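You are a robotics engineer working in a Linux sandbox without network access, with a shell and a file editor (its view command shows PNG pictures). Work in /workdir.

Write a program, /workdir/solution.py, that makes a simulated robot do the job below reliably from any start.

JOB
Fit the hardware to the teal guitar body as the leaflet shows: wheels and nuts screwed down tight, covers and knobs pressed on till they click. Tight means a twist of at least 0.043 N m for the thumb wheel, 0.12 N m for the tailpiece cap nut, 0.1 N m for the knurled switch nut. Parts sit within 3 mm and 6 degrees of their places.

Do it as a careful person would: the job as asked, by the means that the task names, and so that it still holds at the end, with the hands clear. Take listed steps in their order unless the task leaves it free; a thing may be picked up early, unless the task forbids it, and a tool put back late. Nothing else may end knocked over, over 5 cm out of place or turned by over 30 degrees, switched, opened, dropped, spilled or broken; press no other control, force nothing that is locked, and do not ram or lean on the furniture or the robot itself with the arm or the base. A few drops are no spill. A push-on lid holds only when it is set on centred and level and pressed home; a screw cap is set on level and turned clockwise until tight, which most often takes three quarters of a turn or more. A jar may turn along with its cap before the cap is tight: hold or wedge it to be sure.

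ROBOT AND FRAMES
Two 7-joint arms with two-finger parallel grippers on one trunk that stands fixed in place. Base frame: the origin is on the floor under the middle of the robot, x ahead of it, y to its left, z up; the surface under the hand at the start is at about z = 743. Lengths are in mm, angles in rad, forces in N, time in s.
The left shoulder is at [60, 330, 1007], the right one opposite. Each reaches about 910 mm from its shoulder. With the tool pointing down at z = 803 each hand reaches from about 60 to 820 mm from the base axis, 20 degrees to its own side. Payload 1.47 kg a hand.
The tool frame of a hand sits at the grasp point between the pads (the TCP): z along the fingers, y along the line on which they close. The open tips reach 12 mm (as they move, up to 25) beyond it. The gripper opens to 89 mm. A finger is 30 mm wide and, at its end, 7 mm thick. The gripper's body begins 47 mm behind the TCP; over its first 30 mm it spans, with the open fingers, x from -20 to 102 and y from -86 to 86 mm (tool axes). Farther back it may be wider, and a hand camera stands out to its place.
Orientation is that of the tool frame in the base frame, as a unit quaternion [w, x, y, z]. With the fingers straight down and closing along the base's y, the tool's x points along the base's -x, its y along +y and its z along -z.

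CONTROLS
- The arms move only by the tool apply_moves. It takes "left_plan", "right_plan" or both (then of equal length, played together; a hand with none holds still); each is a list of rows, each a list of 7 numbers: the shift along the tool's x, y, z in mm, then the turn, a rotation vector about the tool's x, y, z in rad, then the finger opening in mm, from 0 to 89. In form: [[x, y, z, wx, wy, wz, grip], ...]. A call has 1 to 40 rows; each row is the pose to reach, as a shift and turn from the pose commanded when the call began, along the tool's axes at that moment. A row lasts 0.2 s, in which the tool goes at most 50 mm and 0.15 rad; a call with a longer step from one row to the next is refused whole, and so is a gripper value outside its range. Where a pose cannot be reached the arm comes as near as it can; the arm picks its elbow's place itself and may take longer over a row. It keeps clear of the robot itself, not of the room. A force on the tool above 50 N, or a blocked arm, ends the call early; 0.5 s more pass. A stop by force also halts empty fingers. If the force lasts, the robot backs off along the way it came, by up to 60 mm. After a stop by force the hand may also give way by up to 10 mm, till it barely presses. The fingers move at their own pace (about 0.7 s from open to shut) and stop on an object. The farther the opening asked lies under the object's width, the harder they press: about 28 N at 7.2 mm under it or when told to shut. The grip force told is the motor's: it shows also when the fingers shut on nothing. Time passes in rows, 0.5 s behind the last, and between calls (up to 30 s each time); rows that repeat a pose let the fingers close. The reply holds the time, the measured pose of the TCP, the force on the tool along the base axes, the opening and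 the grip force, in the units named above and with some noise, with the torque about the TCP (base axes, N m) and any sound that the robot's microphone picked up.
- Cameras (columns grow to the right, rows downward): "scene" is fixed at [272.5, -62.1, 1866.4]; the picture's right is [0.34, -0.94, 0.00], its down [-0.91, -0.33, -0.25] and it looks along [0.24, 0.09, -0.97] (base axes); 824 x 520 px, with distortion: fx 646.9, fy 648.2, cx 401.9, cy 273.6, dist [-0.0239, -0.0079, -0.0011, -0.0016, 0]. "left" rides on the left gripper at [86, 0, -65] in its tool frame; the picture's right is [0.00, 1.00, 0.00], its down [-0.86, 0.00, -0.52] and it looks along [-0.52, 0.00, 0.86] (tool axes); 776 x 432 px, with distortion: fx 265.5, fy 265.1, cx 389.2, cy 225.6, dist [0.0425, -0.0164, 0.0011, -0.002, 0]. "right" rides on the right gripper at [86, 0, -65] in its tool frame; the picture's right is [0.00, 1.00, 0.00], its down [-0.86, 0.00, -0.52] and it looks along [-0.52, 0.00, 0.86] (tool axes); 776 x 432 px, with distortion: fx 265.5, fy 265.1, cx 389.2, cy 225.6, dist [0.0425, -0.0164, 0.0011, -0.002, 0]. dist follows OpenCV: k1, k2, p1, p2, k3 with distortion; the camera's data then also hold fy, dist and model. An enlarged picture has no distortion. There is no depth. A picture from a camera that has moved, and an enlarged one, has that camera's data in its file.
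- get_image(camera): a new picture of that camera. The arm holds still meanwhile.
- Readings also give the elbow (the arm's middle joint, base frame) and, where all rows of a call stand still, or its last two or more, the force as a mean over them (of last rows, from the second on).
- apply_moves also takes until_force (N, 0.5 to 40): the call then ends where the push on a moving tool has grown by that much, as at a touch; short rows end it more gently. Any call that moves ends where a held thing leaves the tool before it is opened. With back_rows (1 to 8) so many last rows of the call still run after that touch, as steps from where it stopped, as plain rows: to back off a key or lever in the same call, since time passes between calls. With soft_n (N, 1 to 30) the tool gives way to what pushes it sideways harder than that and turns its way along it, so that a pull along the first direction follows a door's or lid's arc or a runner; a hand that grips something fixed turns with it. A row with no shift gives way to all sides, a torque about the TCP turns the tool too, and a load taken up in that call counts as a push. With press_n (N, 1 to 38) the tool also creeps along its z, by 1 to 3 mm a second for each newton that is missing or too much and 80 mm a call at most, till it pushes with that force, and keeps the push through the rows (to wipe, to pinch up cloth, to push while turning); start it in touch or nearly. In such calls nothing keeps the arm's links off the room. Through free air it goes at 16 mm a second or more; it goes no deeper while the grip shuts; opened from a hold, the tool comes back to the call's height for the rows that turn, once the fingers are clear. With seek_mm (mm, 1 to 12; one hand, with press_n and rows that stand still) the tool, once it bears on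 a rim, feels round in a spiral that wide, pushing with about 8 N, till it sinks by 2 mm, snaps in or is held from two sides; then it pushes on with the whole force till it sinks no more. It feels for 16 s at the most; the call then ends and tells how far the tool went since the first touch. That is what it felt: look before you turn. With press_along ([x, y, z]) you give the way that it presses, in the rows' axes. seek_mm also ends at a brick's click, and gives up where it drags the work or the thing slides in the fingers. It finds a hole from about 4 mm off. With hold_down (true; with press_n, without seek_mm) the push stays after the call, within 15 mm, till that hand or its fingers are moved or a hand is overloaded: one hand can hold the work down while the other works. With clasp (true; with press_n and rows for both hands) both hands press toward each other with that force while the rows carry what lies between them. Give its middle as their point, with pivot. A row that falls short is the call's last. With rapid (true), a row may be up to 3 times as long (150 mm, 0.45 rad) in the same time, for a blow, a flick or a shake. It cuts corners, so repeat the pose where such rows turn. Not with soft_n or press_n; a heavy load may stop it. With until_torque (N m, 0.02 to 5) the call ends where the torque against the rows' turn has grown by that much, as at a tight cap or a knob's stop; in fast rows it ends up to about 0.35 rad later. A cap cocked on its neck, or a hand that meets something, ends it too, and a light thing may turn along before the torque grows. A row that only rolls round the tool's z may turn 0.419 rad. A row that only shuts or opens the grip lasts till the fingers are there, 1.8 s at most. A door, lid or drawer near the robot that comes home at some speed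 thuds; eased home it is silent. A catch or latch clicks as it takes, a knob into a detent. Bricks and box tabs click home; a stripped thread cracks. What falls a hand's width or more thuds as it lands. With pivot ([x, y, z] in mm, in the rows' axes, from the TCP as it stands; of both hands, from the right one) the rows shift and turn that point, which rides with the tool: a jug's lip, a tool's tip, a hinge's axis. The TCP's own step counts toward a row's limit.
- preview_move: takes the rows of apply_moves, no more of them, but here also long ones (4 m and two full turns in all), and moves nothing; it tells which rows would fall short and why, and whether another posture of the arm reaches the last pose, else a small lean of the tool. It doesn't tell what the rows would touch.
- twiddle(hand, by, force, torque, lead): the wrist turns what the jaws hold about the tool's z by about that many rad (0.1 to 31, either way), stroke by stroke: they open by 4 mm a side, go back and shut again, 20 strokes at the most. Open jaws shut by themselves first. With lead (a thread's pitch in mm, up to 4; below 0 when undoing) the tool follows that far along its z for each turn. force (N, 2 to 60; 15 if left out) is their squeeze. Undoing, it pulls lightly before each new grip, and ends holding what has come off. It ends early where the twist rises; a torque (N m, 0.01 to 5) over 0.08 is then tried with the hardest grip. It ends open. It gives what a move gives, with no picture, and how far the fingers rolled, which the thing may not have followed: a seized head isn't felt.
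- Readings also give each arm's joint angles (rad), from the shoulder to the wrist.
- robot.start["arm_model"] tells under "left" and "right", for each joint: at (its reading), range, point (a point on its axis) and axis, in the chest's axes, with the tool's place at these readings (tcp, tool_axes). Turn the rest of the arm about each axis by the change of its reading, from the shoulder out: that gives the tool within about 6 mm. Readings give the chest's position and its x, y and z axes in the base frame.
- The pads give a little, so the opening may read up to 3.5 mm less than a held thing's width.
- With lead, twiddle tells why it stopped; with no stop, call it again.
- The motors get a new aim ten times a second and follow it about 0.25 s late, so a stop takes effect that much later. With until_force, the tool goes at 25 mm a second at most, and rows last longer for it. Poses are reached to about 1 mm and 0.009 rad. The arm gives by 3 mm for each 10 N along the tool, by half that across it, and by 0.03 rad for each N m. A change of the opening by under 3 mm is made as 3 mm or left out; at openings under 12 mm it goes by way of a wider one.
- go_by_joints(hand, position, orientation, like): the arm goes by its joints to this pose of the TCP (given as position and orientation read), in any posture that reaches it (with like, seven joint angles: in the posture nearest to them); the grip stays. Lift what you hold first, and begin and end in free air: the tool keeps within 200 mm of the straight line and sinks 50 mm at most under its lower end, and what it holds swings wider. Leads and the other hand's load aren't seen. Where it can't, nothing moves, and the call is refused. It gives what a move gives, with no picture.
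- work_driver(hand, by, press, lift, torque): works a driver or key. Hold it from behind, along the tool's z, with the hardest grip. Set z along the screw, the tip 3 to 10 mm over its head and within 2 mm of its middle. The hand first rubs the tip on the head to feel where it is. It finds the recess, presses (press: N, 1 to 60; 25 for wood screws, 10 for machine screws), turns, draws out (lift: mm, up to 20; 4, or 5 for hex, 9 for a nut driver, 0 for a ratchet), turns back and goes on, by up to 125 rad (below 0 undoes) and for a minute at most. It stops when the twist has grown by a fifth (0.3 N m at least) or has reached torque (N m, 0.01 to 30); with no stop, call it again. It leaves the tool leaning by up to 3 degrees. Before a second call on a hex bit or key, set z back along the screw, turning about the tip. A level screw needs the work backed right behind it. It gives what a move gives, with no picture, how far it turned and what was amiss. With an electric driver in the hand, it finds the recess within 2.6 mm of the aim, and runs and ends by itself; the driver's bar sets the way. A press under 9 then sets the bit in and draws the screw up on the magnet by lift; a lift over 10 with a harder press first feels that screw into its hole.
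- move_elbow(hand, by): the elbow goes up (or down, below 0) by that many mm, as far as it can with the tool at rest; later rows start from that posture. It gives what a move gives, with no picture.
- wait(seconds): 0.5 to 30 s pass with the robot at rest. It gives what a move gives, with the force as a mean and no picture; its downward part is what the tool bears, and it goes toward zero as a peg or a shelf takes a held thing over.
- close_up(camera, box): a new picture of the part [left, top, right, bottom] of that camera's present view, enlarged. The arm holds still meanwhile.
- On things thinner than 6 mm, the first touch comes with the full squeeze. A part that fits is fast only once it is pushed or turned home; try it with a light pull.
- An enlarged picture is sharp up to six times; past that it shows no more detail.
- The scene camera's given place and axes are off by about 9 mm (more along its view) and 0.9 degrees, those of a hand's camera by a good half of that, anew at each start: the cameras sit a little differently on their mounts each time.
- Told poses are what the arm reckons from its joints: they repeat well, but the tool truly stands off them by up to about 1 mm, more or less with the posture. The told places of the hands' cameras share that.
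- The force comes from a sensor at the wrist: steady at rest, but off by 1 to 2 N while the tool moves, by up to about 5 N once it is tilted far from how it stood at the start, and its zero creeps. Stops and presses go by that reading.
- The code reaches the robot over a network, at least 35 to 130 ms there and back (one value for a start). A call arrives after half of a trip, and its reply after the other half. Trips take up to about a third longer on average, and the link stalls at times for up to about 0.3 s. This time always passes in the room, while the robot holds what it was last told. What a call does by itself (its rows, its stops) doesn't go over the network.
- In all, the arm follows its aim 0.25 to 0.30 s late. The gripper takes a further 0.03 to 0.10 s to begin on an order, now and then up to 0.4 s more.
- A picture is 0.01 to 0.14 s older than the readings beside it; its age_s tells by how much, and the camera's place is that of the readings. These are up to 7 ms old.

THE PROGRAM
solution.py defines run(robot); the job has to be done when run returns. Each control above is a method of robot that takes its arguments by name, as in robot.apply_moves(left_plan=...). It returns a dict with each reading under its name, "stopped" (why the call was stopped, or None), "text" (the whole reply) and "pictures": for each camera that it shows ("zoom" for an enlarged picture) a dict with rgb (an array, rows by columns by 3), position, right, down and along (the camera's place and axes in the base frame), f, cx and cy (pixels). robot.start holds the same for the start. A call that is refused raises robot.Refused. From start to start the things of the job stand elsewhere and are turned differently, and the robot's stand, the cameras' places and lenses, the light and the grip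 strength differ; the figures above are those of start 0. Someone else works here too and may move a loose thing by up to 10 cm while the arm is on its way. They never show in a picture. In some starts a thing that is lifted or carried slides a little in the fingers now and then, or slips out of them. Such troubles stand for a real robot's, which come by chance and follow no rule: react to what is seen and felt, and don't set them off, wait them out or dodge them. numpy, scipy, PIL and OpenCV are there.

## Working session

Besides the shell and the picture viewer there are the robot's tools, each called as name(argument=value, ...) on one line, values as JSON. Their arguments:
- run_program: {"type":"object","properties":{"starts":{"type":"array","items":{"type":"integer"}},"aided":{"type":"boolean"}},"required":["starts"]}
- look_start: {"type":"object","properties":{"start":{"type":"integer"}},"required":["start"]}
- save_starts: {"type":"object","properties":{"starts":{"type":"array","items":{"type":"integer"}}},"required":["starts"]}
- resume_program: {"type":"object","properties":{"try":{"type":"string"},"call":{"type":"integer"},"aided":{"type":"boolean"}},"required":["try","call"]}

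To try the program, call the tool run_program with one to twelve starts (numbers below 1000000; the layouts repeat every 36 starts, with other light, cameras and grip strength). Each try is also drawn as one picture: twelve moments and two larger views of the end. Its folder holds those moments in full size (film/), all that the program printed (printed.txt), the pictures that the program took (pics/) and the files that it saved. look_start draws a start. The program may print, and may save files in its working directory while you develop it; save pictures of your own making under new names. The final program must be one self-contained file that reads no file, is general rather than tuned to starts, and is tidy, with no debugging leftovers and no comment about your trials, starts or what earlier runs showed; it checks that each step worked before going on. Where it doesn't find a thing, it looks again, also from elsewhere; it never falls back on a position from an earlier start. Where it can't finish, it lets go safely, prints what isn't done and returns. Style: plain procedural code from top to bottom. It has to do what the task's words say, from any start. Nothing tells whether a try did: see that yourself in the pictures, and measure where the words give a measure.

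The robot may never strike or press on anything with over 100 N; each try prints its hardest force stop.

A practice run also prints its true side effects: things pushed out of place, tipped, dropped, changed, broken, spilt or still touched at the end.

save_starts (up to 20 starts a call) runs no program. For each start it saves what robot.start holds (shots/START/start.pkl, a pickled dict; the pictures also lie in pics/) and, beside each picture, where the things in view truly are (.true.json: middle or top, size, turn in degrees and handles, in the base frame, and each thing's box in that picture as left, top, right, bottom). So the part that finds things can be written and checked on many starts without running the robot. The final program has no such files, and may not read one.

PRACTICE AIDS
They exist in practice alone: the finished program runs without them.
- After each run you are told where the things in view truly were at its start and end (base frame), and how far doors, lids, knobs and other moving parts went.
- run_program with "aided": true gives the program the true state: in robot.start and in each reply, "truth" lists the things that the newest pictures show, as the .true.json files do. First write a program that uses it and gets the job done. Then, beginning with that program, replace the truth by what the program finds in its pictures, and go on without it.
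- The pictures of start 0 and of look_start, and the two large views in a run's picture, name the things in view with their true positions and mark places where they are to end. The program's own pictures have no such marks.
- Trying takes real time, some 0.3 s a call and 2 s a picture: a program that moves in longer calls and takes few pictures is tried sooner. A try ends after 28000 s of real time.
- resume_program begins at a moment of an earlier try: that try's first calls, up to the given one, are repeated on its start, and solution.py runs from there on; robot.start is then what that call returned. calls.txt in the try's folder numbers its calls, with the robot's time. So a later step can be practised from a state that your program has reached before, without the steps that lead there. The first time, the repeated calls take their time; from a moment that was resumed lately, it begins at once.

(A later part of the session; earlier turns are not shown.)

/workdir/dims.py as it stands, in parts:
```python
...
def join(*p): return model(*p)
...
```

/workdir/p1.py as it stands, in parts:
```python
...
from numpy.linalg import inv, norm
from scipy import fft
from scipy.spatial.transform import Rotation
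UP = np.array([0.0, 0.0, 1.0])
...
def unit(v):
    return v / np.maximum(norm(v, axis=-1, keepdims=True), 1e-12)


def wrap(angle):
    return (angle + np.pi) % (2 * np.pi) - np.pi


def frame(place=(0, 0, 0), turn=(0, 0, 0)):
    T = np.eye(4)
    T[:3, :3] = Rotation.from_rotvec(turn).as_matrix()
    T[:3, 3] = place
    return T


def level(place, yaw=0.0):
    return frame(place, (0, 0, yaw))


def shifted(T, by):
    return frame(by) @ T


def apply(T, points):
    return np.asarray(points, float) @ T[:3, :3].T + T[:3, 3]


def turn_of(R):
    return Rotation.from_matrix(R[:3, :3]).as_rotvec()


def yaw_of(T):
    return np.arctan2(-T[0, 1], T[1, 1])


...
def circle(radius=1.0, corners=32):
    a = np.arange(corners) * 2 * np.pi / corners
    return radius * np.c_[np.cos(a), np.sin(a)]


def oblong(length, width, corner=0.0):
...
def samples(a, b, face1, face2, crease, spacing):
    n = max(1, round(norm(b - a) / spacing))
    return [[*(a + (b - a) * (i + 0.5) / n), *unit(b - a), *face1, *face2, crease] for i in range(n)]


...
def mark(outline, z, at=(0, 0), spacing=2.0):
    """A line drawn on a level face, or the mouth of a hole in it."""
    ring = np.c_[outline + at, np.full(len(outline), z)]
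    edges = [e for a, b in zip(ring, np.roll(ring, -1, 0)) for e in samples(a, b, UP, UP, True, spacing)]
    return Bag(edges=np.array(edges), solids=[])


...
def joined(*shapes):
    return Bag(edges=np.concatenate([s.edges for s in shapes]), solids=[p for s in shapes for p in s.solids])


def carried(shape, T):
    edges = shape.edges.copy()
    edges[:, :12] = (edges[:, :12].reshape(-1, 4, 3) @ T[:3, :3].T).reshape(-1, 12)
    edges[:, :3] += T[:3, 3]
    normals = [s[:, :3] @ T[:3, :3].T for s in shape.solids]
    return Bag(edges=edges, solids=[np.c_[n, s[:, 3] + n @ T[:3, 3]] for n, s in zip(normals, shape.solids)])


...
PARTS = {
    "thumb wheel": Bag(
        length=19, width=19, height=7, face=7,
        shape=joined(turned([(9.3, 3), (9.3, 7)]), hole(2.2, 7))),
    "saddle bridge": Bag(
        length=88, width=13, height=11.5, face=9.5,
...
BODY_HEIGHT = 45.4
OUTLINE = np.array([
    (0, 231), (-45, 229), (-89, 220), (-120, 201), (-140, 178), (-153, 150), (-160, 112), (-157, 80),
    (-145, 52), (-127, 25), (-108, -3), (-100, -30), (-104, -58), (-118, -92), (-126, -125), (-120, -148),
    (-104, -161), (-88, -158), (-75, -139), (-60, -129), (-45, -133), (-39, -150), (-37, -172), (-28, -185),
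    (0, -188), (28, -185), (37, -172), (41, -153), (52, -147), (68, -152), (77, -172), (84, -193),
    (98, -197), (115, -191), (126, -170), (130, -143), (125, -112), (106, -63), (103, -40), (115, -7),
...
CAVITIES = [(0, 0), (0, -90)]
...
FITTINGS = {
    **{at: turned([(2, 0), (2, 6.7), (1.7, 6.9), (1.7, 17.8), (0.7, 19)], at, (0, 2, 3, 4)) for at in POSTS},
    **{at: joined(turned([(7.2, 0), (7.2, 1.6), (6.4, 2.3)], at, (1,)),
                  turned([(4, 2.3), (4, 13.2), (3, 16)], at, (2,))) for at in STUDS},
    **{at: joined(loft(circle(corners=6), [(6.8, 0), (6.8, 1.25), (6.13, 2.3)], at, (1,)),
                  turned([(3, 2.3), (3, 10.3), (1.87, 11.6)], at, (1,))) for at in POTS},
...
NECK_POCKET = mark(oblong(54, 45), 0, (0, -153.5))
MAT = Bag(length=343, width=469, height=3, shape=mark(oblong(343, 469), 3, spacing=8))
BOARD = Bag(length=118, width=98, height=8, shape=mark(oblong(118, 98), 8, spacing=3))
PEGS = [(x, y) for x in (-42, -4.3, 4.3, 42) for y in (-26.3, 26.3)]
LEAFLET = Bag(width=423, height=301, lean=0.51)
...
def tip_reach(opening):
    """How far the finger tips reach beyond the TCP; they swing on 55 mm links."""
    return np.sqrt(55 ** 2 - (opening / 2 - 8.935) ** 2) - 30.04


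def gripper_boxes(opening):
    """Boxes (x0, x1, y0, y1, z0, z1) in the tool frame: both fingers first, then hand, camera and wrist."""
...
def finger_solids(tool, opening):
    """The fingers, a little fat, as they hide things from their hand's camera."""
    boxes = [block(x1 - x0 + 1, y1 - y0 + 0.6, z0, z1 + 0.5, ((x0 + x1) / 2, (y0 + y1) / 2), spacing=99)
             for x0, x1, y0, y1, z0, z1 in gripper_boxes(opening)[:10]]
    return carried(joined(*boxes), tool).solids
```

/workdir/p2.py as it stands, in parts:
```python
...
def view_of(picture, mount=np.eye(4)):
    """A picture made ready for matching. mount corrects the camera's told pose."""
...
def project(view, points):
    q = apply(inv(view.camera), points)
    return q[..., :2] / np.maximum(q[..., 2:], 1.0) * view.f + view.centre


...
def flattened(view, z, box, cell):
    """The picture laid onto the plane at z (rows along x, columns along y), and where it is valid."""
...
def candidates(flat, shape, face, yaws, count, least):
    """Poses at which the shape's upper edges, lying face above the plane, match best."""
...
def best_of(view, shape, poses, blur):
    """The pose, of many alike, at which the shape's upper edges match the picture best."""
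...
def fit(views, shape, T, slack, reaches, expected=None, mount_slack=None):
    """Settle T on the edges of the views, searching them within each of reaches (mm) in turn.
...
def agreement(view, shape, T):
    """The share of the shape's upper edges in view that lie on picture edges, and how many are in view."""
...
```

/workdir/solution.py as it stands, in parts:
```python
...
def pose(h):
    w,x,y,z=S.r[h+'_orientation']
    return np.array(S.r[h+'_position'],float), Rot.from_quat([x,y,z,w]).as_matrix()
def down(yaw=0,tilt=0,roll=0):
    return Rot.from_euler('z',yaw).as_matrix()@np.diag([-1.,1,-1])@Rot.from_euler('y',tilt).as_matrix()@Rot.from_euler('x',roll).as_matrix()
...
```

```bash
cd /workdir && cat > p3.py <<'EOF'


# ---------------------------------------------------------------- the robot

S = Bag()  # all that is known so far; run() fills it
HANDS = ("left", "right")
SHOULDER = {"left": np.array([60.0, 330, 1007]), "right": np.array([60.0, -330, 1007])}
JOINT_SIGNS = {"left": np.array([-1, 1, -1, 1, -1, 1, -1]), "right": np.ones(7)}
FINGERS_DOWN = frame(turn=(0, np.pi, 0))


class Setback(Exception):
    """A step did not work; its text says why."""


def call(control, **arguments):
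    reply = getattr(S.robot, control)(**arguments)
    if "left_position" in reply:
        S.readings = reply
        S.tool = {hand: tool_in(reply, hand) for hand in HANDS}
    return reply


def tool_in(reply, hand):
    w, x, y, z = reply[hand + "_orientation"]
    return frame(reply[hand + "_position"], Rotation.from_quat([x, y, z, w]).as_rotvec())


def width(hand):
    return S.readings[hand + "_grip_width"]


def pointing_down(place, heading, pitch=0.0, roll=0.0):
    """A tool pose. The camera looks along heading; a positive pitch swings the fingers toward the camera's side."""
    return level(place, heading) @ FINGERS_DOWN @ frame(turn=(0, pitch, 0)) @ frame(turn=(roll, 0, 0))


def bearing(hand, T):
    return np.arctan2(*(T[:2, 3] - SHOULDER[hand][:2])[::-1])


def wrist_angle(hand, T):
    """The last joint's angle at T with the elbow up. It cannot pass half a turn."""
    return wrap(bearing(hand, T) - yaw_of(T) - np.pi)


def within_reach(hand, T, spare=15):
    to_wrist = T[:3, 3] - 247 * T[:3, 2] - SHOULDER[hand]
    axial = to_wrist @ T[:3, 2]
    return 100 < np.hypot(axial, norm(to_wrist - axial * T[:3, 2]) - 76) < 649 - spare


def between(A, B, step, spin=None):
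    """Poses from A to B in rows of at most step mm, turning about the vertical by spin."""
    spin = wrap(yaw_of(B) - yaw_of(A)) if spin is None else spin
    rest = turn_of(inv(A) @ frame(turn=-spin * UP) @ B)
    n = int(max(1, np.ceil(norm(B[:3, 3] - A[:3, 3]) / step), np.ceil((abs(spin) + norm(rest)) / 0.135)))
    poses = []
    for share in np.arange(1, n + 1) / n:
        poses.append(frame(turn=share * spin * UP) @ A @ frame(turn=share * rest))
        poses[-1][:3, 3] = A[:3, 3] + share * (B[:3, 3] - A[:3, 3])
    return poses


def play(hand, poses, **options):
    """Take the tool through the poses. Returns the last reply; it ends at the first stop."""
    for first in range(0, len(poses), 20):
        steps = [inv(S.tool[hand]) @ T for T in poses[first:first + 20]]
        rows = [[*map(float, T[:3, 3]), *map(float, turn_of(T)), float(S.opening[hand])] for T in steps]
        reply = call("apply_moves", **{hand + "_plan": rows}, **options)
        if reply["stopped"]:
            break
    return reply


def move(hand, goal, step=40, rest=0, **options):
    return play(hand, between(S.tool[hand], goal, step) + [goal] * rest, **options)


def settle_on(hand, goal, within=0.6, tries=3):
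    """Bring the tool to rest at the goal, a short way off."""
    for _ in range(tries):
        move(hand, goal, step=12, rest=2)
        miss = inv(goal) @ S.tool[hand]
        if norm(miss[:3, 3]) < within and norm(turn_of(miss)) < 0.012:
            return
    if norm(miss[:3, 3]) > 3 or norm(turn_of(miss)) > 0.04:
        raise Setback(f"the {hand} hand does not get where it should")


def set_opening(hand, opening):
    if opening != S.opening[hand]:
        S.opening[hand] = opening
        play(hand, [S.tool[hand]])


def lower(hand, goal, force=3.0, step=4):
    """Go straight to the goal, but stop at a touch. Tells whether there was one."""
    return move(hand, goal, step=step, until_force=force)["stopped"] is not None


def look(hand, points=None):
    """A picture from the hand's camera: all of its view, or a close-up that holds the points."""
    if points is None:
        picture = call("get_image", camera=hand)["pictures"][hand]
    else:
        lens = S.lens[hand]
        lens.camera = S.tool[hand] @ S.told_mount[hand] @ S.mount[hand]
        pixels = project(lens, points)
        low, high = pixels.min(0).clip(0, lens.size), pixels.max(0).clip(0, lens.size)
        half = lens.size / 2 * np.clip(((high - low + 6) / lens.size).max(), 1 / 6, 1)
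        middle = np.clip((low + high) / 2, half, lens.size - half)
        picture = call("close_up", camera=hand, box=[int(k) for k in (*(middle - half), *(middle + half))])["pictures"]["zoom"]
    view = view_of(picture, S.mount[hand])
    view.tool = S.tool[hand] = view.told @ inv(S.told_mount[hand])
    view.blockers = finger_solids(view.tool, width(hand))
    return view


def corners_of(kind, T, margin):
    """Points that a close-up of the part should hold."""
    part = PARTS[kind]
    outline = footprint(kind, margin)
    return apply(T, np.concatenate([np.c_[outline, np.full(len(outline), z)] for z in (0, part.height)]))


def is_round(kind):
    return PARTS[kind].length == PARTS[kind].width


def footprint(kind, margin=0.0):
    part = PARTS[kind]
    if is_round(kind):
        return circle(part.width / 2 + margin, 16)
    return oblong(part.length + 2 * margin, part.width + 2 * margin)


# ---------------------------------------------------------------- what stands in the way

MAP_ORIGIN, MAP_SIZE = np.array([100, -650]), np.array([1000, 1450])  # one cell per mm


def table_z():
    return S.body[2, 3] - BODY_HEIGHT


def cells(points):
    return np.clip(np.rint(points[..., :2] - MAP_ORIGIN), 0, MAP_SIZE - 1).astype(np.int32)


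def raise_map(heights, T, outline, top):
    ring = cells(apply(T, np.c_[outline, np.zeros(len(outline))]))
    low, high = ring.min(0), ring.max(0) + 1
    patch = heights[low[0]:high[0], low[1]:high[1]]
    inside = cv2.fillPoly(np.zeros(patch.shape, np.uint8), [np.ascontiguousarray((ring - low)[:, ::-1])], 1)
    patch[inside > 0] = np.maximum(patch[inside > 0], top)


def ground_map():
    """Heights of what a part can lie on: table, mat, peg board and body."""
    heights = np.full(MAP_SIZE, table_z(), np.float32)
    for T, thing in ((S.mat, MAT), (S.board, BOARD)):
        if T is not None:
            raise_map(heights, T, oblong(thing.length, thing.width), table_z() + thing.height)
    raise_map(heights, S.body, OUTLINE, S.body[2, 3])
    return heights


def obstacle_map(without=None):
    """Heights of everything that is known, but for one part."""
    heights = ground_map()
    for at, fitting in FITTINGS.items():
        if fitting.solids:
            raise_map(heights, S.body, circle(7.2) + at, S.body[2, 3] + fitting.edges[:, 2].max() + 1)
    for at in PEGS if S.board is not None else []:
        raise_map(heights, S.board, circle(3) + at, table_z() + BOARD.height + 5)
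    for part in S.loose + S.fitted:
        if part is not without:
            T = pose_of(part)
            raise_map(heights, T, footprint(part.kind), corners_of(part.kind, T, 0)[:, 2].max())
    if S.leaflet is not None:
        depth = LEAFLET.height * np.sin(LEAFLET.lean)
        for x in np.arange(0, depth, 5):
            strip = oblong(depth + 60 - x, LEAFLET.width + 16) + ((depth + 60 + x) / 2 - 8, 0)
            raise_map(heights, S.leaflet, strip, table_z() + (x + 5) / np.tan(LEAFLET.lean))
    if S.wall is not None:
        raise_map(heights, np.eye(4), np.r_[S.wall - (0, 8), S.wall[::-1] + (0, 400)], 2000)
    return heights


def pose_of(part):
    return part.pose if part.on_body is None else S.body @ part.on_body


def widened(heights, margin):
    return cv2.dilate(heights, cv2.getStructuringElement(cv2.MORPH_ELLIPSE, (2 * margin + 1,) * 2))


def gripper_points(opening):
    """Points spread over the undersides of the gripper's boxes, and up the wrist."""
    points = []
    for x0, x1, y0, y1, z0, z1 in gripper_boxes(opening):
        step = 3.5 if z1 > 0 else 9
        xs, ys = (np.linspace(a, b, 2 + int((b - a) / step)) for a, b in ((x0, x1), (y0, y1)))
        points += [(x, y, z1) for x in xs for y in ys] + [(x, y, z0) for x in (x0, x1) for y in (y0, y1)]
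    return np.array(points)


def headroom(heights, T, points):
    """How far the points, carried by T, could sink before they meet something."""
    points = apply(T, points)
    at = cells(points)
    return float((points[:, 2] - heights[at[:, 0], at[:, 1]]).min())


def travel(hand, goal, opening=None, margin=10):
    """Rise clear of everything, cross to above the goal, and come down on it."""
    start = S.tool[hand]
    opening = S.opening[hand] if opening is None else opening
    points = np.r_[gripper_points(width(hand)), gripper_points(opening) if S.held[hand] is None else
                   corners_of(S.held[hand].kind, S.in_hand[hand], 0)]
    angle = S.readings[hand + "_joint angles"][6] * JOINT_SIGNS[hand][6]
    now = wrist_angle(hand, start)
    now += 2 * np.pi * np.round((angle - now) / (2 * np.pi))
    spin = now - wrist_angle(hand, goal) + wrap(bearing(hand, goal) - bearing(hand, start))
    routes = []
    heights = obstacle_map() if S.body is not None else np.full(MAP_SIZE, 800, np.float32)
    heights = widened(heights, margin)
    inward = unit(np.array([400, SHOULDER[hand][1] / 2]) - (start[:2, 3] + goal[:2, 3]) / 2)
    for detour in (0, 80, 160):
        if detour:
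            middle = (*((start[:2, 3] + goal[:2, 3]) / 2 + detour * inward), start[2, 3])
            A, B = (shifted(T, middle - T[:3, 3]) for T in (start, goal))
            path = between(start, A, 45) + between(A, B, 45, spin) + between(B, goal, 45)
        else:
            path = between(start, goal, 45, spin)
        fine = [start] + [T for A, B in zip([start] + path, path) for T in between(A, B, 12)]
        z = max(T[2, 3] + 10 - headroom(heights, T, points) for T in fine)
        routes.append((max(z, start[2, 3], goal[2, 3]) + detour / 4, z, path))
        if z < table_z() + 150 if S.body is not None else True:
            break
    _, z, path = min(routes, key=lambda route: route[0])
    if z > 1150:
        raise Setback(f"the {hand} hand has no free way")
    path = [shifted(T, max(0, z - T[2, 3]) * UP) for T in [start] + path]
    rise = between(start, path[0], 25) if path[0][2, 3] > start[2, 3] + 1 else []
    descent = between(path[-1], goal, 20) if path[-1][2, 3] > goal[2, 3] + 1 else []
    if opening != S.opening[hand] and rise:
        play(hand, rise)
        rise = []
    S.opening[hand] = opening
    reply = play(hand, rise + path[1:] + descent + [goal])
    if reply["stopped"]:
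        raise Setback(f"the {hand} hand was stopped on its way: {reply['stopped']}")
    if norm(S.tool[hand][:3, 3] - goal[:3, 3]) > 6 or norm(turn_of(inv(goal) @ S.tool[hand])) > 0.06:
        raise Setback(f"the {hand} hand does not get where it should")


def park(hand):
    """Put the hand out of the other's way, above its own side of the table."""
    side = np.sign(SHOULDER[hand][1])
    goal = pointing_down((330, side * 350, 990), side * np.pi / 2)
    if norm(S.tool[hand][:3, 3] - goal[:3, 3]) > 20:
        travel(hand, goal if hand == "right" else pointing_down(goal[:3, 3], np.pi / 2))


def use(hand):
    park("left" if hand == "right" else "right")
EOF
cat > p4.py <<'EOF'


# ---------------------------------------------------------------- finding the body and the surroundings

BODY_PLAN = joined(*[FITTINGS[at] for at in CAVITIES], NECK_POCKET, mark(OUTLINE, 0, spacing=8))
TABLE_BOX = (150, 900, -520, 620)


def body_shape():
    """The body with all that is fitted to it so far."""
    return joined(NECK_POCKET, *FITTINGS.values(), *[carried(PARTS[p.kind].shape, p.on_body) for p in S.fitted])


def body_in(view):
    """The body's pose in a wide picture, or None."""
    z = 786 if S.body is None else S.body[2, 3]
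    shape = body_shape()
    for _, T in candidates(flattened(view, z, TABLE_BOX, 2.5), BODY_PLAN, 0, np.arange(-np.pi, np.pi, 0.03), 2, 0.3):
        T = fit([view], shape, T, (10, 10, 10, 0.01, 0.01, 0.05), (6, 5, 4, 3, 2, 1.5))
        share, count = agreement(view, shape, T)
        if share > 0.55 and count > 150:
            return T
    return None


def looking_down(place, heading):
    """The tool pose that puts the camera at place, looking nearly straight down."""
    T = pointing_down((0, 0, 0), heading, pitch=0.35)
    return shifted(T, place - apply(T, (86, 0, -65)))


def find_body():
    """Look for the body from above the front of the table, with either hand."""
    for hand, y, x in (("right", -60, 380), ("left", 120, 380), ("right", -200, 420), ("left", 220, 440)):
        use(hand)
        travel(hand, pointing_down((x, y, 1050), 0, pitch=-0.2), opening=89)
        view = look(hand)
        T = body_in(view)
        if T is not None:
            S.body = T
            return hand, view
    raise Setback("the guitar body is not to be seen")


def calibrate(hand):
    """Find how the camera truly sits on the hand: turn the wrist above the body, then touch its top once."""
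    use(hand)
    spot = shifted(S.body @ frame((0, 70, 0)), 115 * UP)
    shape, views = body_shape(), []
    ahead = bearing(hand, spot) - np.pi
    order = -1 if S.readings[hand + "_joint angles"][6] * JOINT_SIGNS[hand][6] > 0 else 1
    for turn in (2.1, 0, -2.1)[::order]:
        travel(hand, pointing_down(spot[:3, 3], ahead + turn), opening=89)
        play(hand, [S.tool[hand]] * 2)
        views.append(look(hand, apply(S.tool[hand], [(30, -165, 115), (30, 165, 115)])))
    for view in views:
        nearby = np.array([shifted(S.body, (x, y, 0)) for x in np.arange(-24, 25, 1.5) for y in np.arange(-24, 25, 1.5)])
        T = fit([view], shape, best_of(view, shape, nearby, 4), (10, 10, 10, 0.02, 0.02, 0.03), (4, 3, 2, 1.5, 1))
        if agreement(view, shape, T)[0] < 0.6:
            raise Setback("the body's edges are not where they were")
        view.from_body = inv(T) @ view.camera

    def misfit(x):
        body, mount = S.body @ frame(x[:3], x[3:6]), frame(x[6:9], x[9:])
        gaps = [inv(body @ view.from_body) @ view.told @ mount for view in views]
        return np.concatenate([np.r_[G[:3, 3], 150 * turn_of(G)] for G in gaps] + [x[6:] / MOUNT_SLACK * 0.1])

    x = least_squares(misfit, np.zeros(12), x_scale=[1, 1, 1, 0.01, 0.01, 0.01] * 2).x
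    for view in views:
        view.camera = view.told @ frame(x[6:9], x[9:])
    body = fit(views, shape, S.body @ frame(x[:3], x[3:6]), (10, 10, 10, 0.02, 0.02, 0.03), (1.5, 1, 0.8),
               mount_slack=MOUNT_SLACK)
    if min(agreement(view, shape, body)[0] for view in views) < 0.6:
        raise Setback("the pictures of the body do not agree")
    above = pointing_down(apply(body, (0, 70, 25 + 18)), yaw_of(S.tool[hand]))
    S.opening[hand] = 19
    move(hand, above, step=20, rest=2)
    if not lower(hand, shifted(above, -36 * UP), force=2, step=1):
        raise Setback("the fingers did not feel the body's top")
    play(hand, [S.tool[hand]] * 2)
    touch = apply(S.tool[hand], (0, 0, tip_reach(width(hand))))
    move(hand, above, step=10)
    rise = apply(inv(body), touch)[2]
    S.mount[hand] = inv(views[0].told) @ shifted(views[0].camera, rise * UP)
    S.body = shifted(body, rise * UP)


def find_leaflet(view):
    """The leaflet leans back behind the body; find its foot and the lower part of its sides."""
    up = np.array([np.sin(LEAFLET.lean), 0, np.cos(LEAFLET.lean)])
    a, b = np.array([0, -LEAFLET.width / 2, 2]), np.array([0, LEAFLET.width / 2, 2])
    shape = Bag(edges=np.array([e for p, q in ((a, b), (a, a + 130 * up), (b, b + 130 * up))
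                                for e in samples(p, q, UP, UP, True, 7)]), solids=[])
    poses = np.array([level((S.body[0, 3] + x, S.body[1, 3] + y, table_z()), yaw) for x in np.arange(150, 391, 5)
                      for y in np.arange(-150, 151, 5) for yaw in np.arange(-0.3, 0.31, 0.02)])
    T = fit([view], shape, best_of(view, shape, poses, 2), (20, 20, 2, 0.003, 0.01, 0.05), (8, 6, 4, 3))
    return T if agreement(view, shape, T)[0] > 0.5 else None
EOF
sed -i 's/^from scipy import fft/from scipy import fft\nfrom scipy.optimize import least_squares/' p1.py
cat >> p3.py <<'EOF'
EOF
sed -i 's/^FINGERS_DOWN = .*/&\nMOUNT_SLACK = np.array([5, 5, 5, 0.01, 0.01, 0.01])/' p3.py
cat > p9.py <<'EOF'


def begin(robot):
    start = robot.start
    S.robot, S.readings = robot, start
    S.tool = {hand: tool_in(start, hand) for hand in HANDS}
    S.opening = {hand: 89 for hand in HANDS}
    S.held = {hand: None for hand in HANDS}
    S.in_hand = {}
    S.lens = {hand: view_of(start["pictures"][hand]) for hand in HANDS}
    S.told_mount = {hand: inv(S.tool[hand]) @ S.lens[hand].told for hand in HANDS}
    S.mount = {hand: np.eye(4) for hand in HANDS}
    S.body = S.mat = S.board = S.leaflet = S.wall = None
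    S.loose, S.fitted = [], []
EOF
cat > log.py <<'EOF'


import pickle as _pk, time as _tm
LOG=[]
_call=call
def call(control,**a):
    r=_call(control,**a)
    for k,p in (r.get('pictures') or {}).items():
        p=dict(p); p['rgb']=cv2.imencode('.png',p['rgb'])[1]; p['hand']=a.get('camera'); p['tag']=_where(); p['mount']=S.mount[a['camera']].copy() if a.get('camera') in S.mount else None
        p['r']={k:v for k,v in S.readings.items() if k not in('pictures','text','arm_model','truth')}; p['truth']=r.get('truth'); p['body']=S.body; p['told_mount']=S.told_mount.get(a.get('camera')); LOG.append(p)
    return r
def _where():
    import inspect
    return '<'.join(f.function for f in inspect.stack(0)[3:6] if f.function not in('run','_run'))
def dump(): _pk.dump(LOG,open('log.pkl','wb'))
def fmt(T): return f"{np.round(T[:3,3],1).tolist()} {np.round(turn_of(T),4).tolist()}"
EOF
cat > e9.py <<'EOF'
def run(robot):
    begin(robot)
    try:
        t0=_tm.time()
        hand,view=find_body()
        for h in ('right','left'):
            calibrate(h); print(h,fmt(S.mount[h]),'body',fmt(S.body),S.readings['time'])
        x,y=S.body[:2,3]
        for h,dx,dy,hd in (('left',50,400,-np.pi/2),('left',30,150,-np.pi/2),('right',30,-230,np.pi/2),('right',-170,0,np.pi),('right',170,0,np.pi)):
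            use(h); travel(h,looking_down((x+dx,y+dy,1060),hd),opening=89); play(h,[S.tool[h]]*2); v=look(h)
            if dx==50 or dy==-230:
                for t in LOG[-1]['truth']:
                    P=np.array(t['centre'],float)
                    if (P[1]>y+200 and h=='left') or (P[1]<y-180 and h=='right'): m=t['size'][1]/2+12; look(h,P+np.c_[circle(m),np.zeros(32)])
            print(h,S.readings[h+'_elbow'],S.readings[h+'_joint angles'],S.readings['time'])
        print('real',_tm.time()-t0)
    finally: dump()
EOF
cat > mk <<'EOF'
#!/bin/bash
cd /workdir; cat p1.py p2.py p3.py p4.py $(ls p5.py p6.py p7.py 2>/dev/null) p9.py "$@" > solution.py && python3 -m py_compile solution.py
EOF
chmod +x mk; ./mk log.py e9.py
```

```text
(no output)
```

run_program(starts=[0,13], aided=true)

```text
start 0: the program crashed; ended at 74 s after 52 calls; force stops 0; side effects: none; picture: runs/015_start0/film.png
truly, at the start (base frame, mm): saddle bridge middle [675.0, 356.0, 746.0], turned -106.0 degrees; tailpiece middle [629.0, 266.0, 746.0], turned -143.0 degrees; switch ring middle [543.0, 283.0, 756.0], turned -97.0 degrees; soapbar pickup middle [354.0, -321.0, 751.0], turned -94.0 degrees; soapbar pickup middle [491.0, -335.0, 751.0], turned -102.0 degrees; knurled switch nut middle [537.0, 233.0, 756.0], turned -97.0 degrees; soapbar cover middle [556.0, 380.0, 747.0], turned -77.0 degrees; thumb wheel middle [697.0, 200.0, 743.0], turned 56.0 degrees; tailpiece cap nut middle [391.0, 240.0, 747.0], turned 170.0 degrees; soapbar cover middle [678.0, -356.0, 747.0], turned -79.0 degrees; thumb wheel middle [297.0, -65.0, 743.0], turned -63.0 degrees; tailpiece cap nut middle [759.0, 183.0, 747.0], turned 177.0 degrees; gold knob middle [434.0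, 370.0, 747.0], turned 65.0 degrees; black knob middle [383.0, 291.0, 747.0], turned -74.0 degrees; gold knob middle [333.0, 271.0, 747.0], turned -149.0 degrees; black knob middle [322.0, 335.0, 747.0], turned 23.0 degrees
truly, at the end (base frame, mm): saddle bridge middle [675.0, 356.0, 746.0], turned -106.0 degrees; tailpiece middle [629.0, 266.0, 746.0], turned -143.0 degrees; switch ring middle [543.0, 283.0, 756.0], turned -97.0 degrees; soapbar pickup middle [354.0, -321.0, 751.0], turned -94.0 degrees; soapbar pickup middle [491.0, -335.0, 751.0], turned -102.0 degrees; knurled switch nut middle [537.0, 233.0, 756.0], turned -97.0 degrees; soapbar cover middle [556.0, 380.0, 747.0], turned -77.0 degrees; thumb wheel middle [697.0, 200.0, 743.0], turned 56.0 degrees; tailpiece cap nut middle [391.0, 240.0, 747.0], turned 170.0 degrees; soapbar cover middle [678.0, -356.0, 747.0], turned -79.0 degrees; thumb wheel middle [297.0, -65.0, 743.0], turned -63.0 degrees; tailpiece cap nut middle [759.0, 183.0, 747.0], turned 177.0 degrees; black knob middle [383.0, 291.0, 747.0], turned -74.0 degrees; gold knob middle [333.0, 271.0, 747.0], turned -149.0 degrees; black knob middle [322.0, 335.0, 747.0], turned 23.0 degrees; hardware board middle [502.0, 263.0, 750.0], turned -97.0 degrees
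right [-4.8, -2.6, -2.2] [0.0125, -0.0016, 0.0014] body [491.9, -70.2, 786.2] [0.0009, -0.006, 0.0072] 32.2
left [0.4, -2.6, 0.6] [-0.0033, 0.0052, 0.0017] body [490.5, -70.1, 785.6] [0.0008, -0.0022, 0.0102] 61.5
left [134.9, 282.0, 1291.0] [0.984, 0.148, -0.75, 1.918, -0.257, 1.21, 1.908] 65.6
left [167.1, 173.1, 1236.1] [1.121, 0.536, -0.574, 1.393, -0.009, 1.484, 2.157] 69.7
Traceback (most recent call last):
  File "solution.py", line 847, in run
    use(h); travel(h,looking_down((x+dx,y+dy,1060),hd),opening=89); play(h,[S.tool[h]]*2); v=look(h)
    ~~~^^^
  File "solution.py", line 710, in use
    park("left" if hand == "right" else "right")
    ~~~~^^^^^^^^^^^^^^^^^^^^^^^^^^^^^^^^^^^^^^^^
  File "solution.py", line 706, in park
    travel(hand, goal if hand == "right" else pointing_down(goal[:3, 3], np.pi / 2))
    ~~~~~~^^^^^^^^^^^^^^^^^^^^^^^^^^^^^^^^^^^^^^^^^^^^^^^^^^^^^^^^^^^^^^^^^^^^^^^^^^
  File "solution.py", line 696, in travel
    raise Setback(f"the {hand} hand was stopped on its way: {reply['stopped']}")
<run_path>.Setback: the left hand was stopped on its way: stopped in row 15 (left hand): the arm was blocked (forearm on something outside); the commanded pose is now the measured one

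start 13: the program crashed; ended at 72 s after 53 calls; force stops 0; side effects: none; picture: runs/015_start13/film.png
truly, at the start (base frame, mm): saddle bridge middle [643.0, 415.0, 746.0], turned 8.0 degrees; tailpiece middle [541.0, 469.0, 746.0], turned -117.0 degrees; switch ring middle [581.0, 339.0, 756.0], turned -89.0 degrees; soapbar pickup middle [410.0, -274.0, 751.0], turned -91.0 degrees; soapbar pickup middle [522.0, -295.0, 751.0], turned 131.0 degrees; knurled switch nut middle [582.0, 289.0, 756.0], turned -89.0 degrees; soapbar cover middle [823.0, 311.0, 747.0], turned -35.0 degrees; thumb wheel middle [366.0, 308.0, 743.0], turned 93.0 degrees; tailpiece cap nut middle [539.0, 242.0, 749.0], turned -91.0 degrees; soapbar cover middle [706.0, -272.0, 747.0], turned 112.0 degrees; thumb wheel middle [644.0, 296.0, 743.0], turned -2.0 degrees; tailpiece cap nut middle [434.0, 395.0, 747.0], turned 46.0 degrees; gold knob middle [348.0, 205.0, 747.0], turned 71.0 degrees; black knob middle [357.0, 388.0, 747.0], turned -31.0 degrees; gold knob middle [801.0, 393.0, 747.0], turned -87.0 degrees; black knob middle [721.0, 329.0, 747.0], turned -136.0 degrees
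truly, at the end (base frame, mm): saddle bridge middle [643.0, 415.0, 746.0], turned 8.0 degrees; soapbar pickup middle [410.0, -274.0, 751.0], turned -91.0 degrees; soapbar pickup middle [522.0, -295.0, 751.0], turned 131.0 degrees; knurled switch nut middle [582.0, 289.0, 756.0], turned -89.0 degrees; soapbar cover middle [823.0, 311.0, 747.0], turned -35.0 degrees; thumb wheel middle [366.0, 308.0, 743.0], turned 93.0 degrees; tailpiece cap nut middle [539.0, 242.0, 749.0], turned -91.0 degrees; soapbar cover middle [706.0, -272.0, 747.0], turned 112.0 degrees; thumb wheel middle [644.0, 296.0, 743.0], turned -2.0 degrees; gold knob middle [348.0, 205.0, 747.0], turned 71.0 degrees; gold knob middle [801.0, 393.0, 747.0], turned -87.0 degrees; black knob middle [721.0, 329.0, 747.0], turned -136.0 degrees; hardware board middle [544.0, 314.0, 750.0], turned -89.0 degrees; guitar body middle [540.0, -1.0, 780.0], turned -90.0 degrees
right [2.9, -3.1, 1.7] [0.0057, 0.0023, -0.0007] body [540.0, -20.9, 785.0] [0.0014, -0.0005, 0.0047] 29.5
left [1.3, 2.1, -2.1] [-0.0006, 0.0016, 0.0009] body [538.5, -19.9, 784.2] [0.0028, 0.0021, 0.0004] 58.8
left [167.1, 224.9, 1264.0] [1.089, 0.424, -1.093, 1.782, 0.024, 1.168, 1.593] 63.1
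left [175.8, 151.0, 1215.0] [1.19, 0.675, -0.895, 1.344, 0.187, 1.477, 1.922] 67.8
Traceback (most recent call last):
  File "solution.py", line 847, in run
    use(h); travel(h,looking_down((x+dx,y+dy,1060),hd),opening=89); play(h,[S.tool[h]]*2); v=look(h)
    ~~~^^^
  File "solution.py", line 710, in use
    park("left" if hand == "right" else "right")
    ~~~~^^^^^^^^^^^^^^^^^^^^^^^^^^^^^^^^^^^^^^^^
  File "solution.py", line 706, in park
    travel(hand, goal if hand == "right" else pointing_down(goal[:3, 3], np.pi / 2))
    ~~~~~~^^^^^^^^^^^^^^^^^^^^^^^^^^^^^^^^^^^^^^^^^^^^^^^^^^^^^^^^^^^^^^^^^^^^^^^^^^
  File "solution.py", line 696, in travel
    raise Setback(f"the {hand} hand was stopped on its way: {reply['stopped']}")
<run_path>.Setback: the left hand was stopped on its way: stopped in row 16 (left hand): the arm was blocked (forearm on something outside); the commanded pose is now the measured one
```

View /workdir/runs/015_start0/film.png

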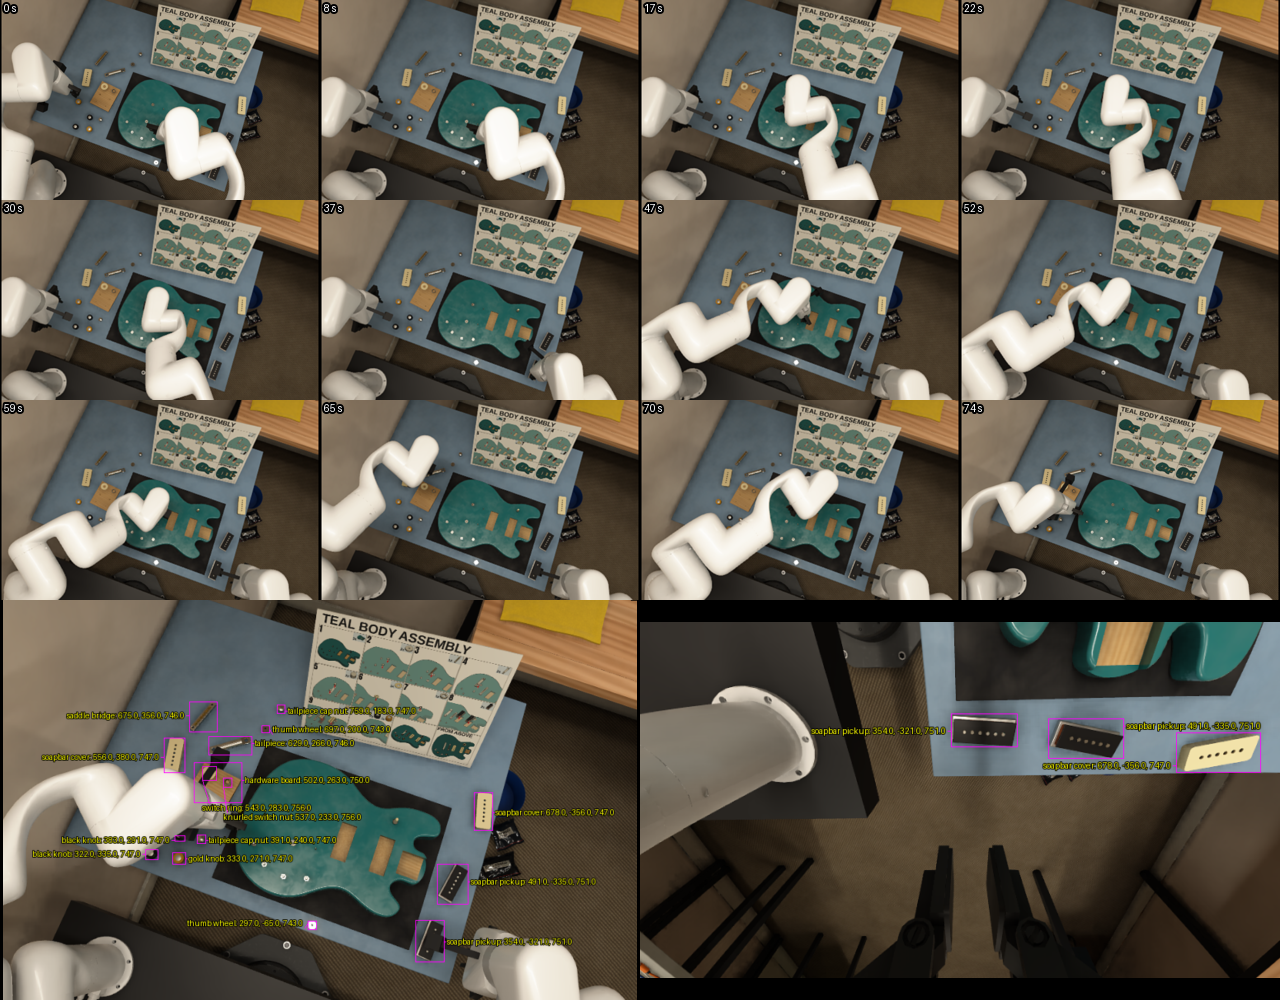

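```bash
cd /workdir && python3 -c "
import pickle,numpy as np,json
r=pickle.load(open('shots/0/start.pkl','rb'))
for h in ('left','right'):
    m=r['arm_model'][h]; print(h, m if not isinstance(m,dict) else json.dumps(m,default=lambda a:np.round(a,3).tolist()))
L=pickle.load(open('runs/015_start0/log.pkl','rb'))
for p in L: h=p['hand']; print(p['tag'],h,p['r'][h+'_position'],p['r'][h+'_elbow'],p['r'][h+'_joint angles'])
" | cut -c1-1800 | uniq
```

```text
left {"at": [-0.9245, -0.58032, 0.72902, 2.23542, 0.3824, 1.37497, 2.78153], "range": [[-3.05433, 3.05433], [-2.02458, 2.05949], [-3.05433, 3.05433], [-0.05236, 3.15905], [-3.05433, 3.05433], [-1.65806, 3.10669], [-3.05433, 3.05433]], "point": [[60.0, 330.0, 0.0], [60.0, 330.0, 0.0], [-36.8, 201.7, 245.0], [10.9, 206.8, 266.5], [348.5, 303.3, 270.7], [348.5, 303.3, 270.7], [419.7, 330.0, 173.7]], "axis": [[0.0, 0.0, -1.0], [-0.7983, 0.6023, 0.0], [0.3303, 0.4377, -0.8363], [-0.2599, 0.8939, 0.3653], [-0.918, -0.3461, 0.1938], [-0.3529, 0.9357, -0.0008], [-0.001, 0.0005, 1.0]], "slides": [false, false, false, false, false, false, false], "tcp": [419.9, 330.0, 23.9], "tool_axes": [[-1.0, -0.0005, -0.001], [-0.0005, 1.0, -0.0005], [0.001, -0.0005, -1.0]]}
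right {"at": [0.80198, -0.2632, -0.13561, 1.99002, -0.03613, 1.40935, -2.4644], "range": [[-3.05433, 3.05433], [-2.02458, 2.05949], [-3.05433, 3.05433], [-0.05236, 3.15905], [-3.05433, 3.05433], [-1.65806, 3.10669], [-3.05433, 3.05433]], "point": [[60.0, -330.0, 0.0], [60.0, -330.0, 0.0], [7.0, -384.8, 282.9], [47.0, -353.6, 296.4], [322.0, -136.4, 319.0], [322.0, -136.4, 319.0], [381.5, -88.6, 222.2]], "axis": [[0.0, 0.0, 1.0], [-0.7187, 0.6953, 0.0], [-0.1809, -0.187, 0.9656], [-0.6214, 0.7827, 0.0352], [0.77, 0.6183, -0.1575], [-0.6262, 0.7797, -0.0005], [0.0029, 0.0017, -1.0]], "slides": [false, false, false, false, false, false, false], "tcp": [381.9, -88.4, 72.4], "tool_axes": [[-1.0, 0.0005, -0.0029], [0.0004, 1.0, 0.0017], [0.0029, 0.0017, -1.0]]}
find_body<<module> right [380.3, -59.5, 1050.0] [33.1, -361.8, 1302.0] [0.815, -0.319, -0.037, 2.168, -0.166, 1.157, -2.304]
calibrate<<module> right [498.7, 4.8, 903.9] [171.0, -237.8, 1267.2] [0.724, 0.33, -0.082, 1.805, 0.033, 1.007, -2.124]
calibrate<<module> right [498.2, 5.1, 904.6] [158.9, -219.9, 1266.1] [0.96, 0.349, -0.349, 1.798, 0.14, 1.021, -0.093]
calibrate<<module> right [497.3, 6.2, 903.9] [139.0, -192.8, 1258.9] [1.26, 0.415, -0.698, 1.791, 0.305, 1.047, 1.897]
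calibrate<<module> left [491.2, 0.3, 901.6] [171.0, 248.0, 1271.0] [0.627, 0.304, 0.03, 1.845, -0.01, 0.993, -2.091]
calibrate<<module> left [491.8, -0.5, 901.2] [159.9, 232.1, 1270.0] [0.866, 0.316, -0.237, 1.841, 0.091, 0.995, -0.07]
calibrate<<module> left [491.6, -0.4, 901.5] [145.1, 213.0, 1267.1] [1.126, 0.347, -0.529, 1.84, 0.206, 1.007, 1.963]
<module><_run_code left [540.4, 270.6, 970.2] [134.9, 282.0, 1291.0] [0.984, 0.148, -0.75, 1.918, -0.257, 1.21, 1.908]
<module><_run_code left [520.7, 21.8, 968.7] [167.1, 173.1, 1236.1] [1.121, 0.536, -0.574, 1.393, -0.009, 1.484, 2.157]
```

```bash
cd /workdir
cat > e9.py <<'EOF'
def st(tag,h='left'):
    r=S.readings; print(tag,r['time'],r[h+'_position'],r[h+'_elbow'],r[h+'_joint angles'],r['stopped'])
def gbj(h,T):
    x,y,z,w=Rotation.from_matrix(T[:3,:3]).as_quat()
    like=np.array([bearing(h,T),0,0,2,0,1.2,wrist_angle(h,T)])*JOINT_SIGNS[h]
    return call('go_by_joints',hand=h,position=T[:3,3].tolist(),orientation=[w,x,y,z],like=like.tolist())
def run(robot):
    begin(robot); h='left'; S.opening[h]=89
    st('start')
    r=call('move_elbow',hand=h,by=100); st('elbow'); print(r['text'][-200:])
    T=pointing_down((400,200,950),np.pi); r=gbj(h,T); st('gbj'); print(r['text'][-200:])
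    for a in (2.4,-2.4,0):
        T=pointing_down((400,200,950),np.pi+a-.36); r=gbj(h,T); st('gbj')
    for k in range(3):
        play(h,[S.tool[h]@frame(turn=(0,0,.4*i)) for i in range(1,3)]); st('roll.4')
    r=call('move_elbow',hand=h,by=100); st('elbow')
    play(h,[S.tool[h]@frame(turn=(0,0,-.4*i)) for i in range(1,8)]); st('roll.4')
    play(h,[S.tool[h]@frame(turn=(0,0,-.4*i)) for i in range(1,6)]); st('roll.4')
    r=call('move_elbow',hand=h,by=100); st('elbow')
    r=gbj(h,S.tool[h]); st('gbj same')
    T=pointing_down((250,250,900),np.pi); r=gbj(h,T); st('gbj near')
    for P in ((500,250,900),(560,-100,900),(700,300,900),(450,420,900),(250,250,900)):
        move(h,pointing_down(P,np.pi)); st('line')
EOF
./mk log.py e9.py
```

```text
(no output)
```

run_program(starts=[0], aided=true)

```text
start 0: the program ran to its end; ended at 41 s after 19 calls; force stops 0; side effects: none; picture: runs/016_start0/film.png
truly, at the start (base frame, mm): saddle bridge middle [675.0, 356.0, 746.0], turned -106.0 degrees; tailpiece middle [629.0, 266.0, 746.0], turned -143.0 degrees; switch ring middle [543.0, 283.0, 756.0], turned -97.0 degrees; soapbar pickup middle [354.0, -321.0, 751.0], turned -94.0 degrees; soapbar pickup middle [491.0, -335.0, 751.0], turned -102.0 degrees; knurled switch nut middle [537.0, 233.0, 756.0], turned -97.0 degrees; soapbar cover middle [556.0, 380.0, 747.0], turned -77.0 degrees; thumb wheel middle [697.0, 200.0, 743.0], turned 56.0 degrees; tailpiece cap nut middle [391.0, 240.0, 747.0], turned 170.0 degrees; soapbar cover middle [678.0, -356.0, 747.0], turned -79.0 degrees; thumb wheel middle [297.0, -65.0, 743.0], turned -63.0 degrees; tailpiece cap nut middle [759.0, 183.0, 747.0], turned 177.0 degrees; gold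 knob middle [434.0, 370.0, 747.0], turned 65.0 degrees; black knob middle [383.0, 291.0, 747.0], turned -74.0 degrees; gold knob middle [333.0, 271.0, 747.0], turned -149.0 degrees; black knob middle [322.0, 335.0, 747.0], turned 23.0 degrees
truly, at the end (base frame, mm): saddle bridge middle [675.0, 356.0, 746.0], turned -106.0 degrees; tailpiece middle [629.0, 266.0, 746.0], turned -143.0 degrees; switch ring middle [543.0, 283.0, 756.0], turned -97.0 degrees; soapbar pickup middle [354.0, -321.0, 751.0], turned -94.0 degrees; soapbar pickup middle [491.0, -335.0, 751.0], turned -102.0 degrees; knurled switch nut middle [537.0, 233.0, 756.0], turned -97.0 degrees; soapbar cover middle [556.0, 380.0, 747.0], turned -77.0 degrees; thumb wheel middle [697.0, 200.0, 743.0], turned 56.0 degrees; tailpiece cap nut middle [391.0, 240.0, 747.0], turned 170.0 degrees; soapbar cover middle [678.0, -356.0, 747.0], turned -79.0 degrees; thumb wheel middle [297.0, -65.0, 743.0], turned -63.0 degrees; tailpiece cap nut middle [759.0, 183.0, 747.0], turned 177.0 degrees; gold knob middle [434.0, 370.0, 747.0], turned 65.0 degrees; black knob middle [383.0, 291.0, 747.0], turned -74.0 degrees; gold knob middle [333.0, 271.0, 747.0], turned -149.0 degrees; black knob middle [322.0, 335.0, 747.0], turned 23.0 degrees
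9, 1030.9] [-1.0, 253.9, 1288.1] [-0.628, -0.476, 0.515, 2.246, 0.236, 1.323, 2.922] None
int angles: [0.803, -0.264, -0.136, 1.99, -0.037, 1.408, -2.464]
right_elbow: [46.9, -353.8, 1302.9]
chest position: [-0.1, 0.1, 1007.0]
chest axes: [[1.0, 0.0, 0.0], [0.0, 1.0, 0.0], [0.0, 0.0, 1.0]]
gbj 4.8 [400.5, 200.0, 950.1] [15.1, 344.0, 1301.1] [0.337, -0.337, 0.024, 2.431, 0.012, 1.047, 0.354] None
int angles: [0.803, -0.264, -0.136, 1.99, -0.037, 1.408, -2.464]
right_elbow: [46.9, -353.8, 1302.9]
chest position: [-0.1, 0.1, 1007.0]
chest axes: [[1.0, 0.0, 0.0], [0.0, 1.0, 0.0], [0.0, 0.0, 1.0]]
gbj 7.7 [399.7, 200.0, 950.2] [1.0, 310.1, 1298.1] [-0.028, -0.367, 0.363, 2.433, 0.148, 1.052, 2.281] None
gbj 13.6 [399.5, 200.1, 950.2] [28.8, 380.0, 1299.0] [0.723, -0.36, -0.332, 2.431, -0.131, 1.054, -2.285] None
gbj 16.9 [400.1, 200.0, 949.7] [15.0, 344.9, 1301.0] [0.346, -0.337, 0.016, 2.431, 0.009, 1.045, -0.005] None
roll.4 18.0 [400.2, 199.8, 950.7] [19.0, 355.1, 1301.1] [0.456, -0.339, -0.086, 2.429, -0.031, 1.049, -0.77] None
roll.4 19.1 [399.8, 199.7, 950.7] [23.0, 364.9, 1300.0] [0.567, -0.344, -0.187, 2.429, -0.072, 1.051, -1.534] None
roll.4 20.1 [399.8, 199.6, 950.7] [29.1, 380.2, 1299.1] [0.723, -0.36, -0.33, 2.429, -0.133, 1.056, -2.285] None
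elbow 21.0 [399.9, 199.8, 950.6] [29.1, 380.2, 1299.1] [0.721, -0.358, -0.328, 2.429, -0.131, 1.054, -2.281] None
roll.4 22.9 [399.9, 199.5, 950.2] [13.0, 339.9, 1301.0] [0.286, -0.337, 0.072, 2.429, 0.033, 1.049, 0.38] None
roll.4 24.5 [400.2, 200.0, 950.0] [2.8, 309.9, 1298.0] [-0.024, -0.361, 0.36, 2.429, 0.145, 1.054, 2.286] None
elbow 25.4 [400.4, 200.0, 949.6] [2.8, 309.9, 1299.0] [-0.023, -0.36, 0.358, 2.429, 0.143, 1.054, 2.281] None
gbj same 26.3 [400.4, 200.1, 949.7] [2.8, 309.9, 1299.0] [-0.023, -0.36, 0.358, 2.429, 0.143, 1.054, 2.281] None
gbj near 29.2 [250.2, 250.2, 899.4] [-137.9, 411.0, 1214.1] [0.389, -0.981, 0.01, 2.967, 0.007, 1.155, 0.393] None
line 31.3 [500.0, 251.0, 900.6] [114.8, 320.1, 1299.1] [0.297, 0.01, -0.122, 2.231, 0.009, 0.904, 0.171] None
line 33.7 [560.9, -100.8, 900.4] [243.1, 181.9, 1189.0] [0.661, 0.735, 0.079, 1.182, -0.059, 1.223, 0.74] None
line 36.6 [698.9, 300.7, 900.1] [278.0, 317.1, 1209.1] [0.07, 0.648, -0.035, 1.323, 0.026, 1.173, 0.033] None
line 38.8 [449.1, 419.6, 899.9] [67.0, 337.9, 1303.8] [-0.08, -0.148, -0.141, 2.407, -0.035, 0.878, -0.199] None
line 40.9 [250.6, 250.2, 900.7] [-153.0, 372.0, 1211.0] [0.236, -0.99, 0.162, 2.962, 0.147, 1.168, 0.267] None
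```

```bash
cd /workdir && tail -3 runs/015_start0/calls.txt; cat > e9.py <<'EOF'
def st(tag,h='left'):
    r=S.readings; print(tag,r['time'],r[h+'_position'],r[h+'_elbow'],r[h+'_joint angles'],r['stopped'])
def run(robot):
    S.robot=robot; S.readings=robot.start; S.mount={}; S.told_mount={}; S.body=None
    st('blocked'); h='left'; S.opening={h:89}
    r=call('wait',seconds=.5); st('w')
    r=call('get_image',camera='scene')
    r=robot.preview_move(left_plan=[[0,0,-50,0,0,1.5,89]]); print({k:v for k,v in r.items() if k!='pictures'})
    r=call('move_elbow',hand=h,by=100); st('up')
    r=call('move_elbow',hand=h,by=100); st('up')
    r=call('get_image',camera='scene')
    dump()
EOF
./mk log.py e9.py
```

```text
50 69.7 s apply_moves
51 69.7 s get_image
52 74.4 s apply_moves
```

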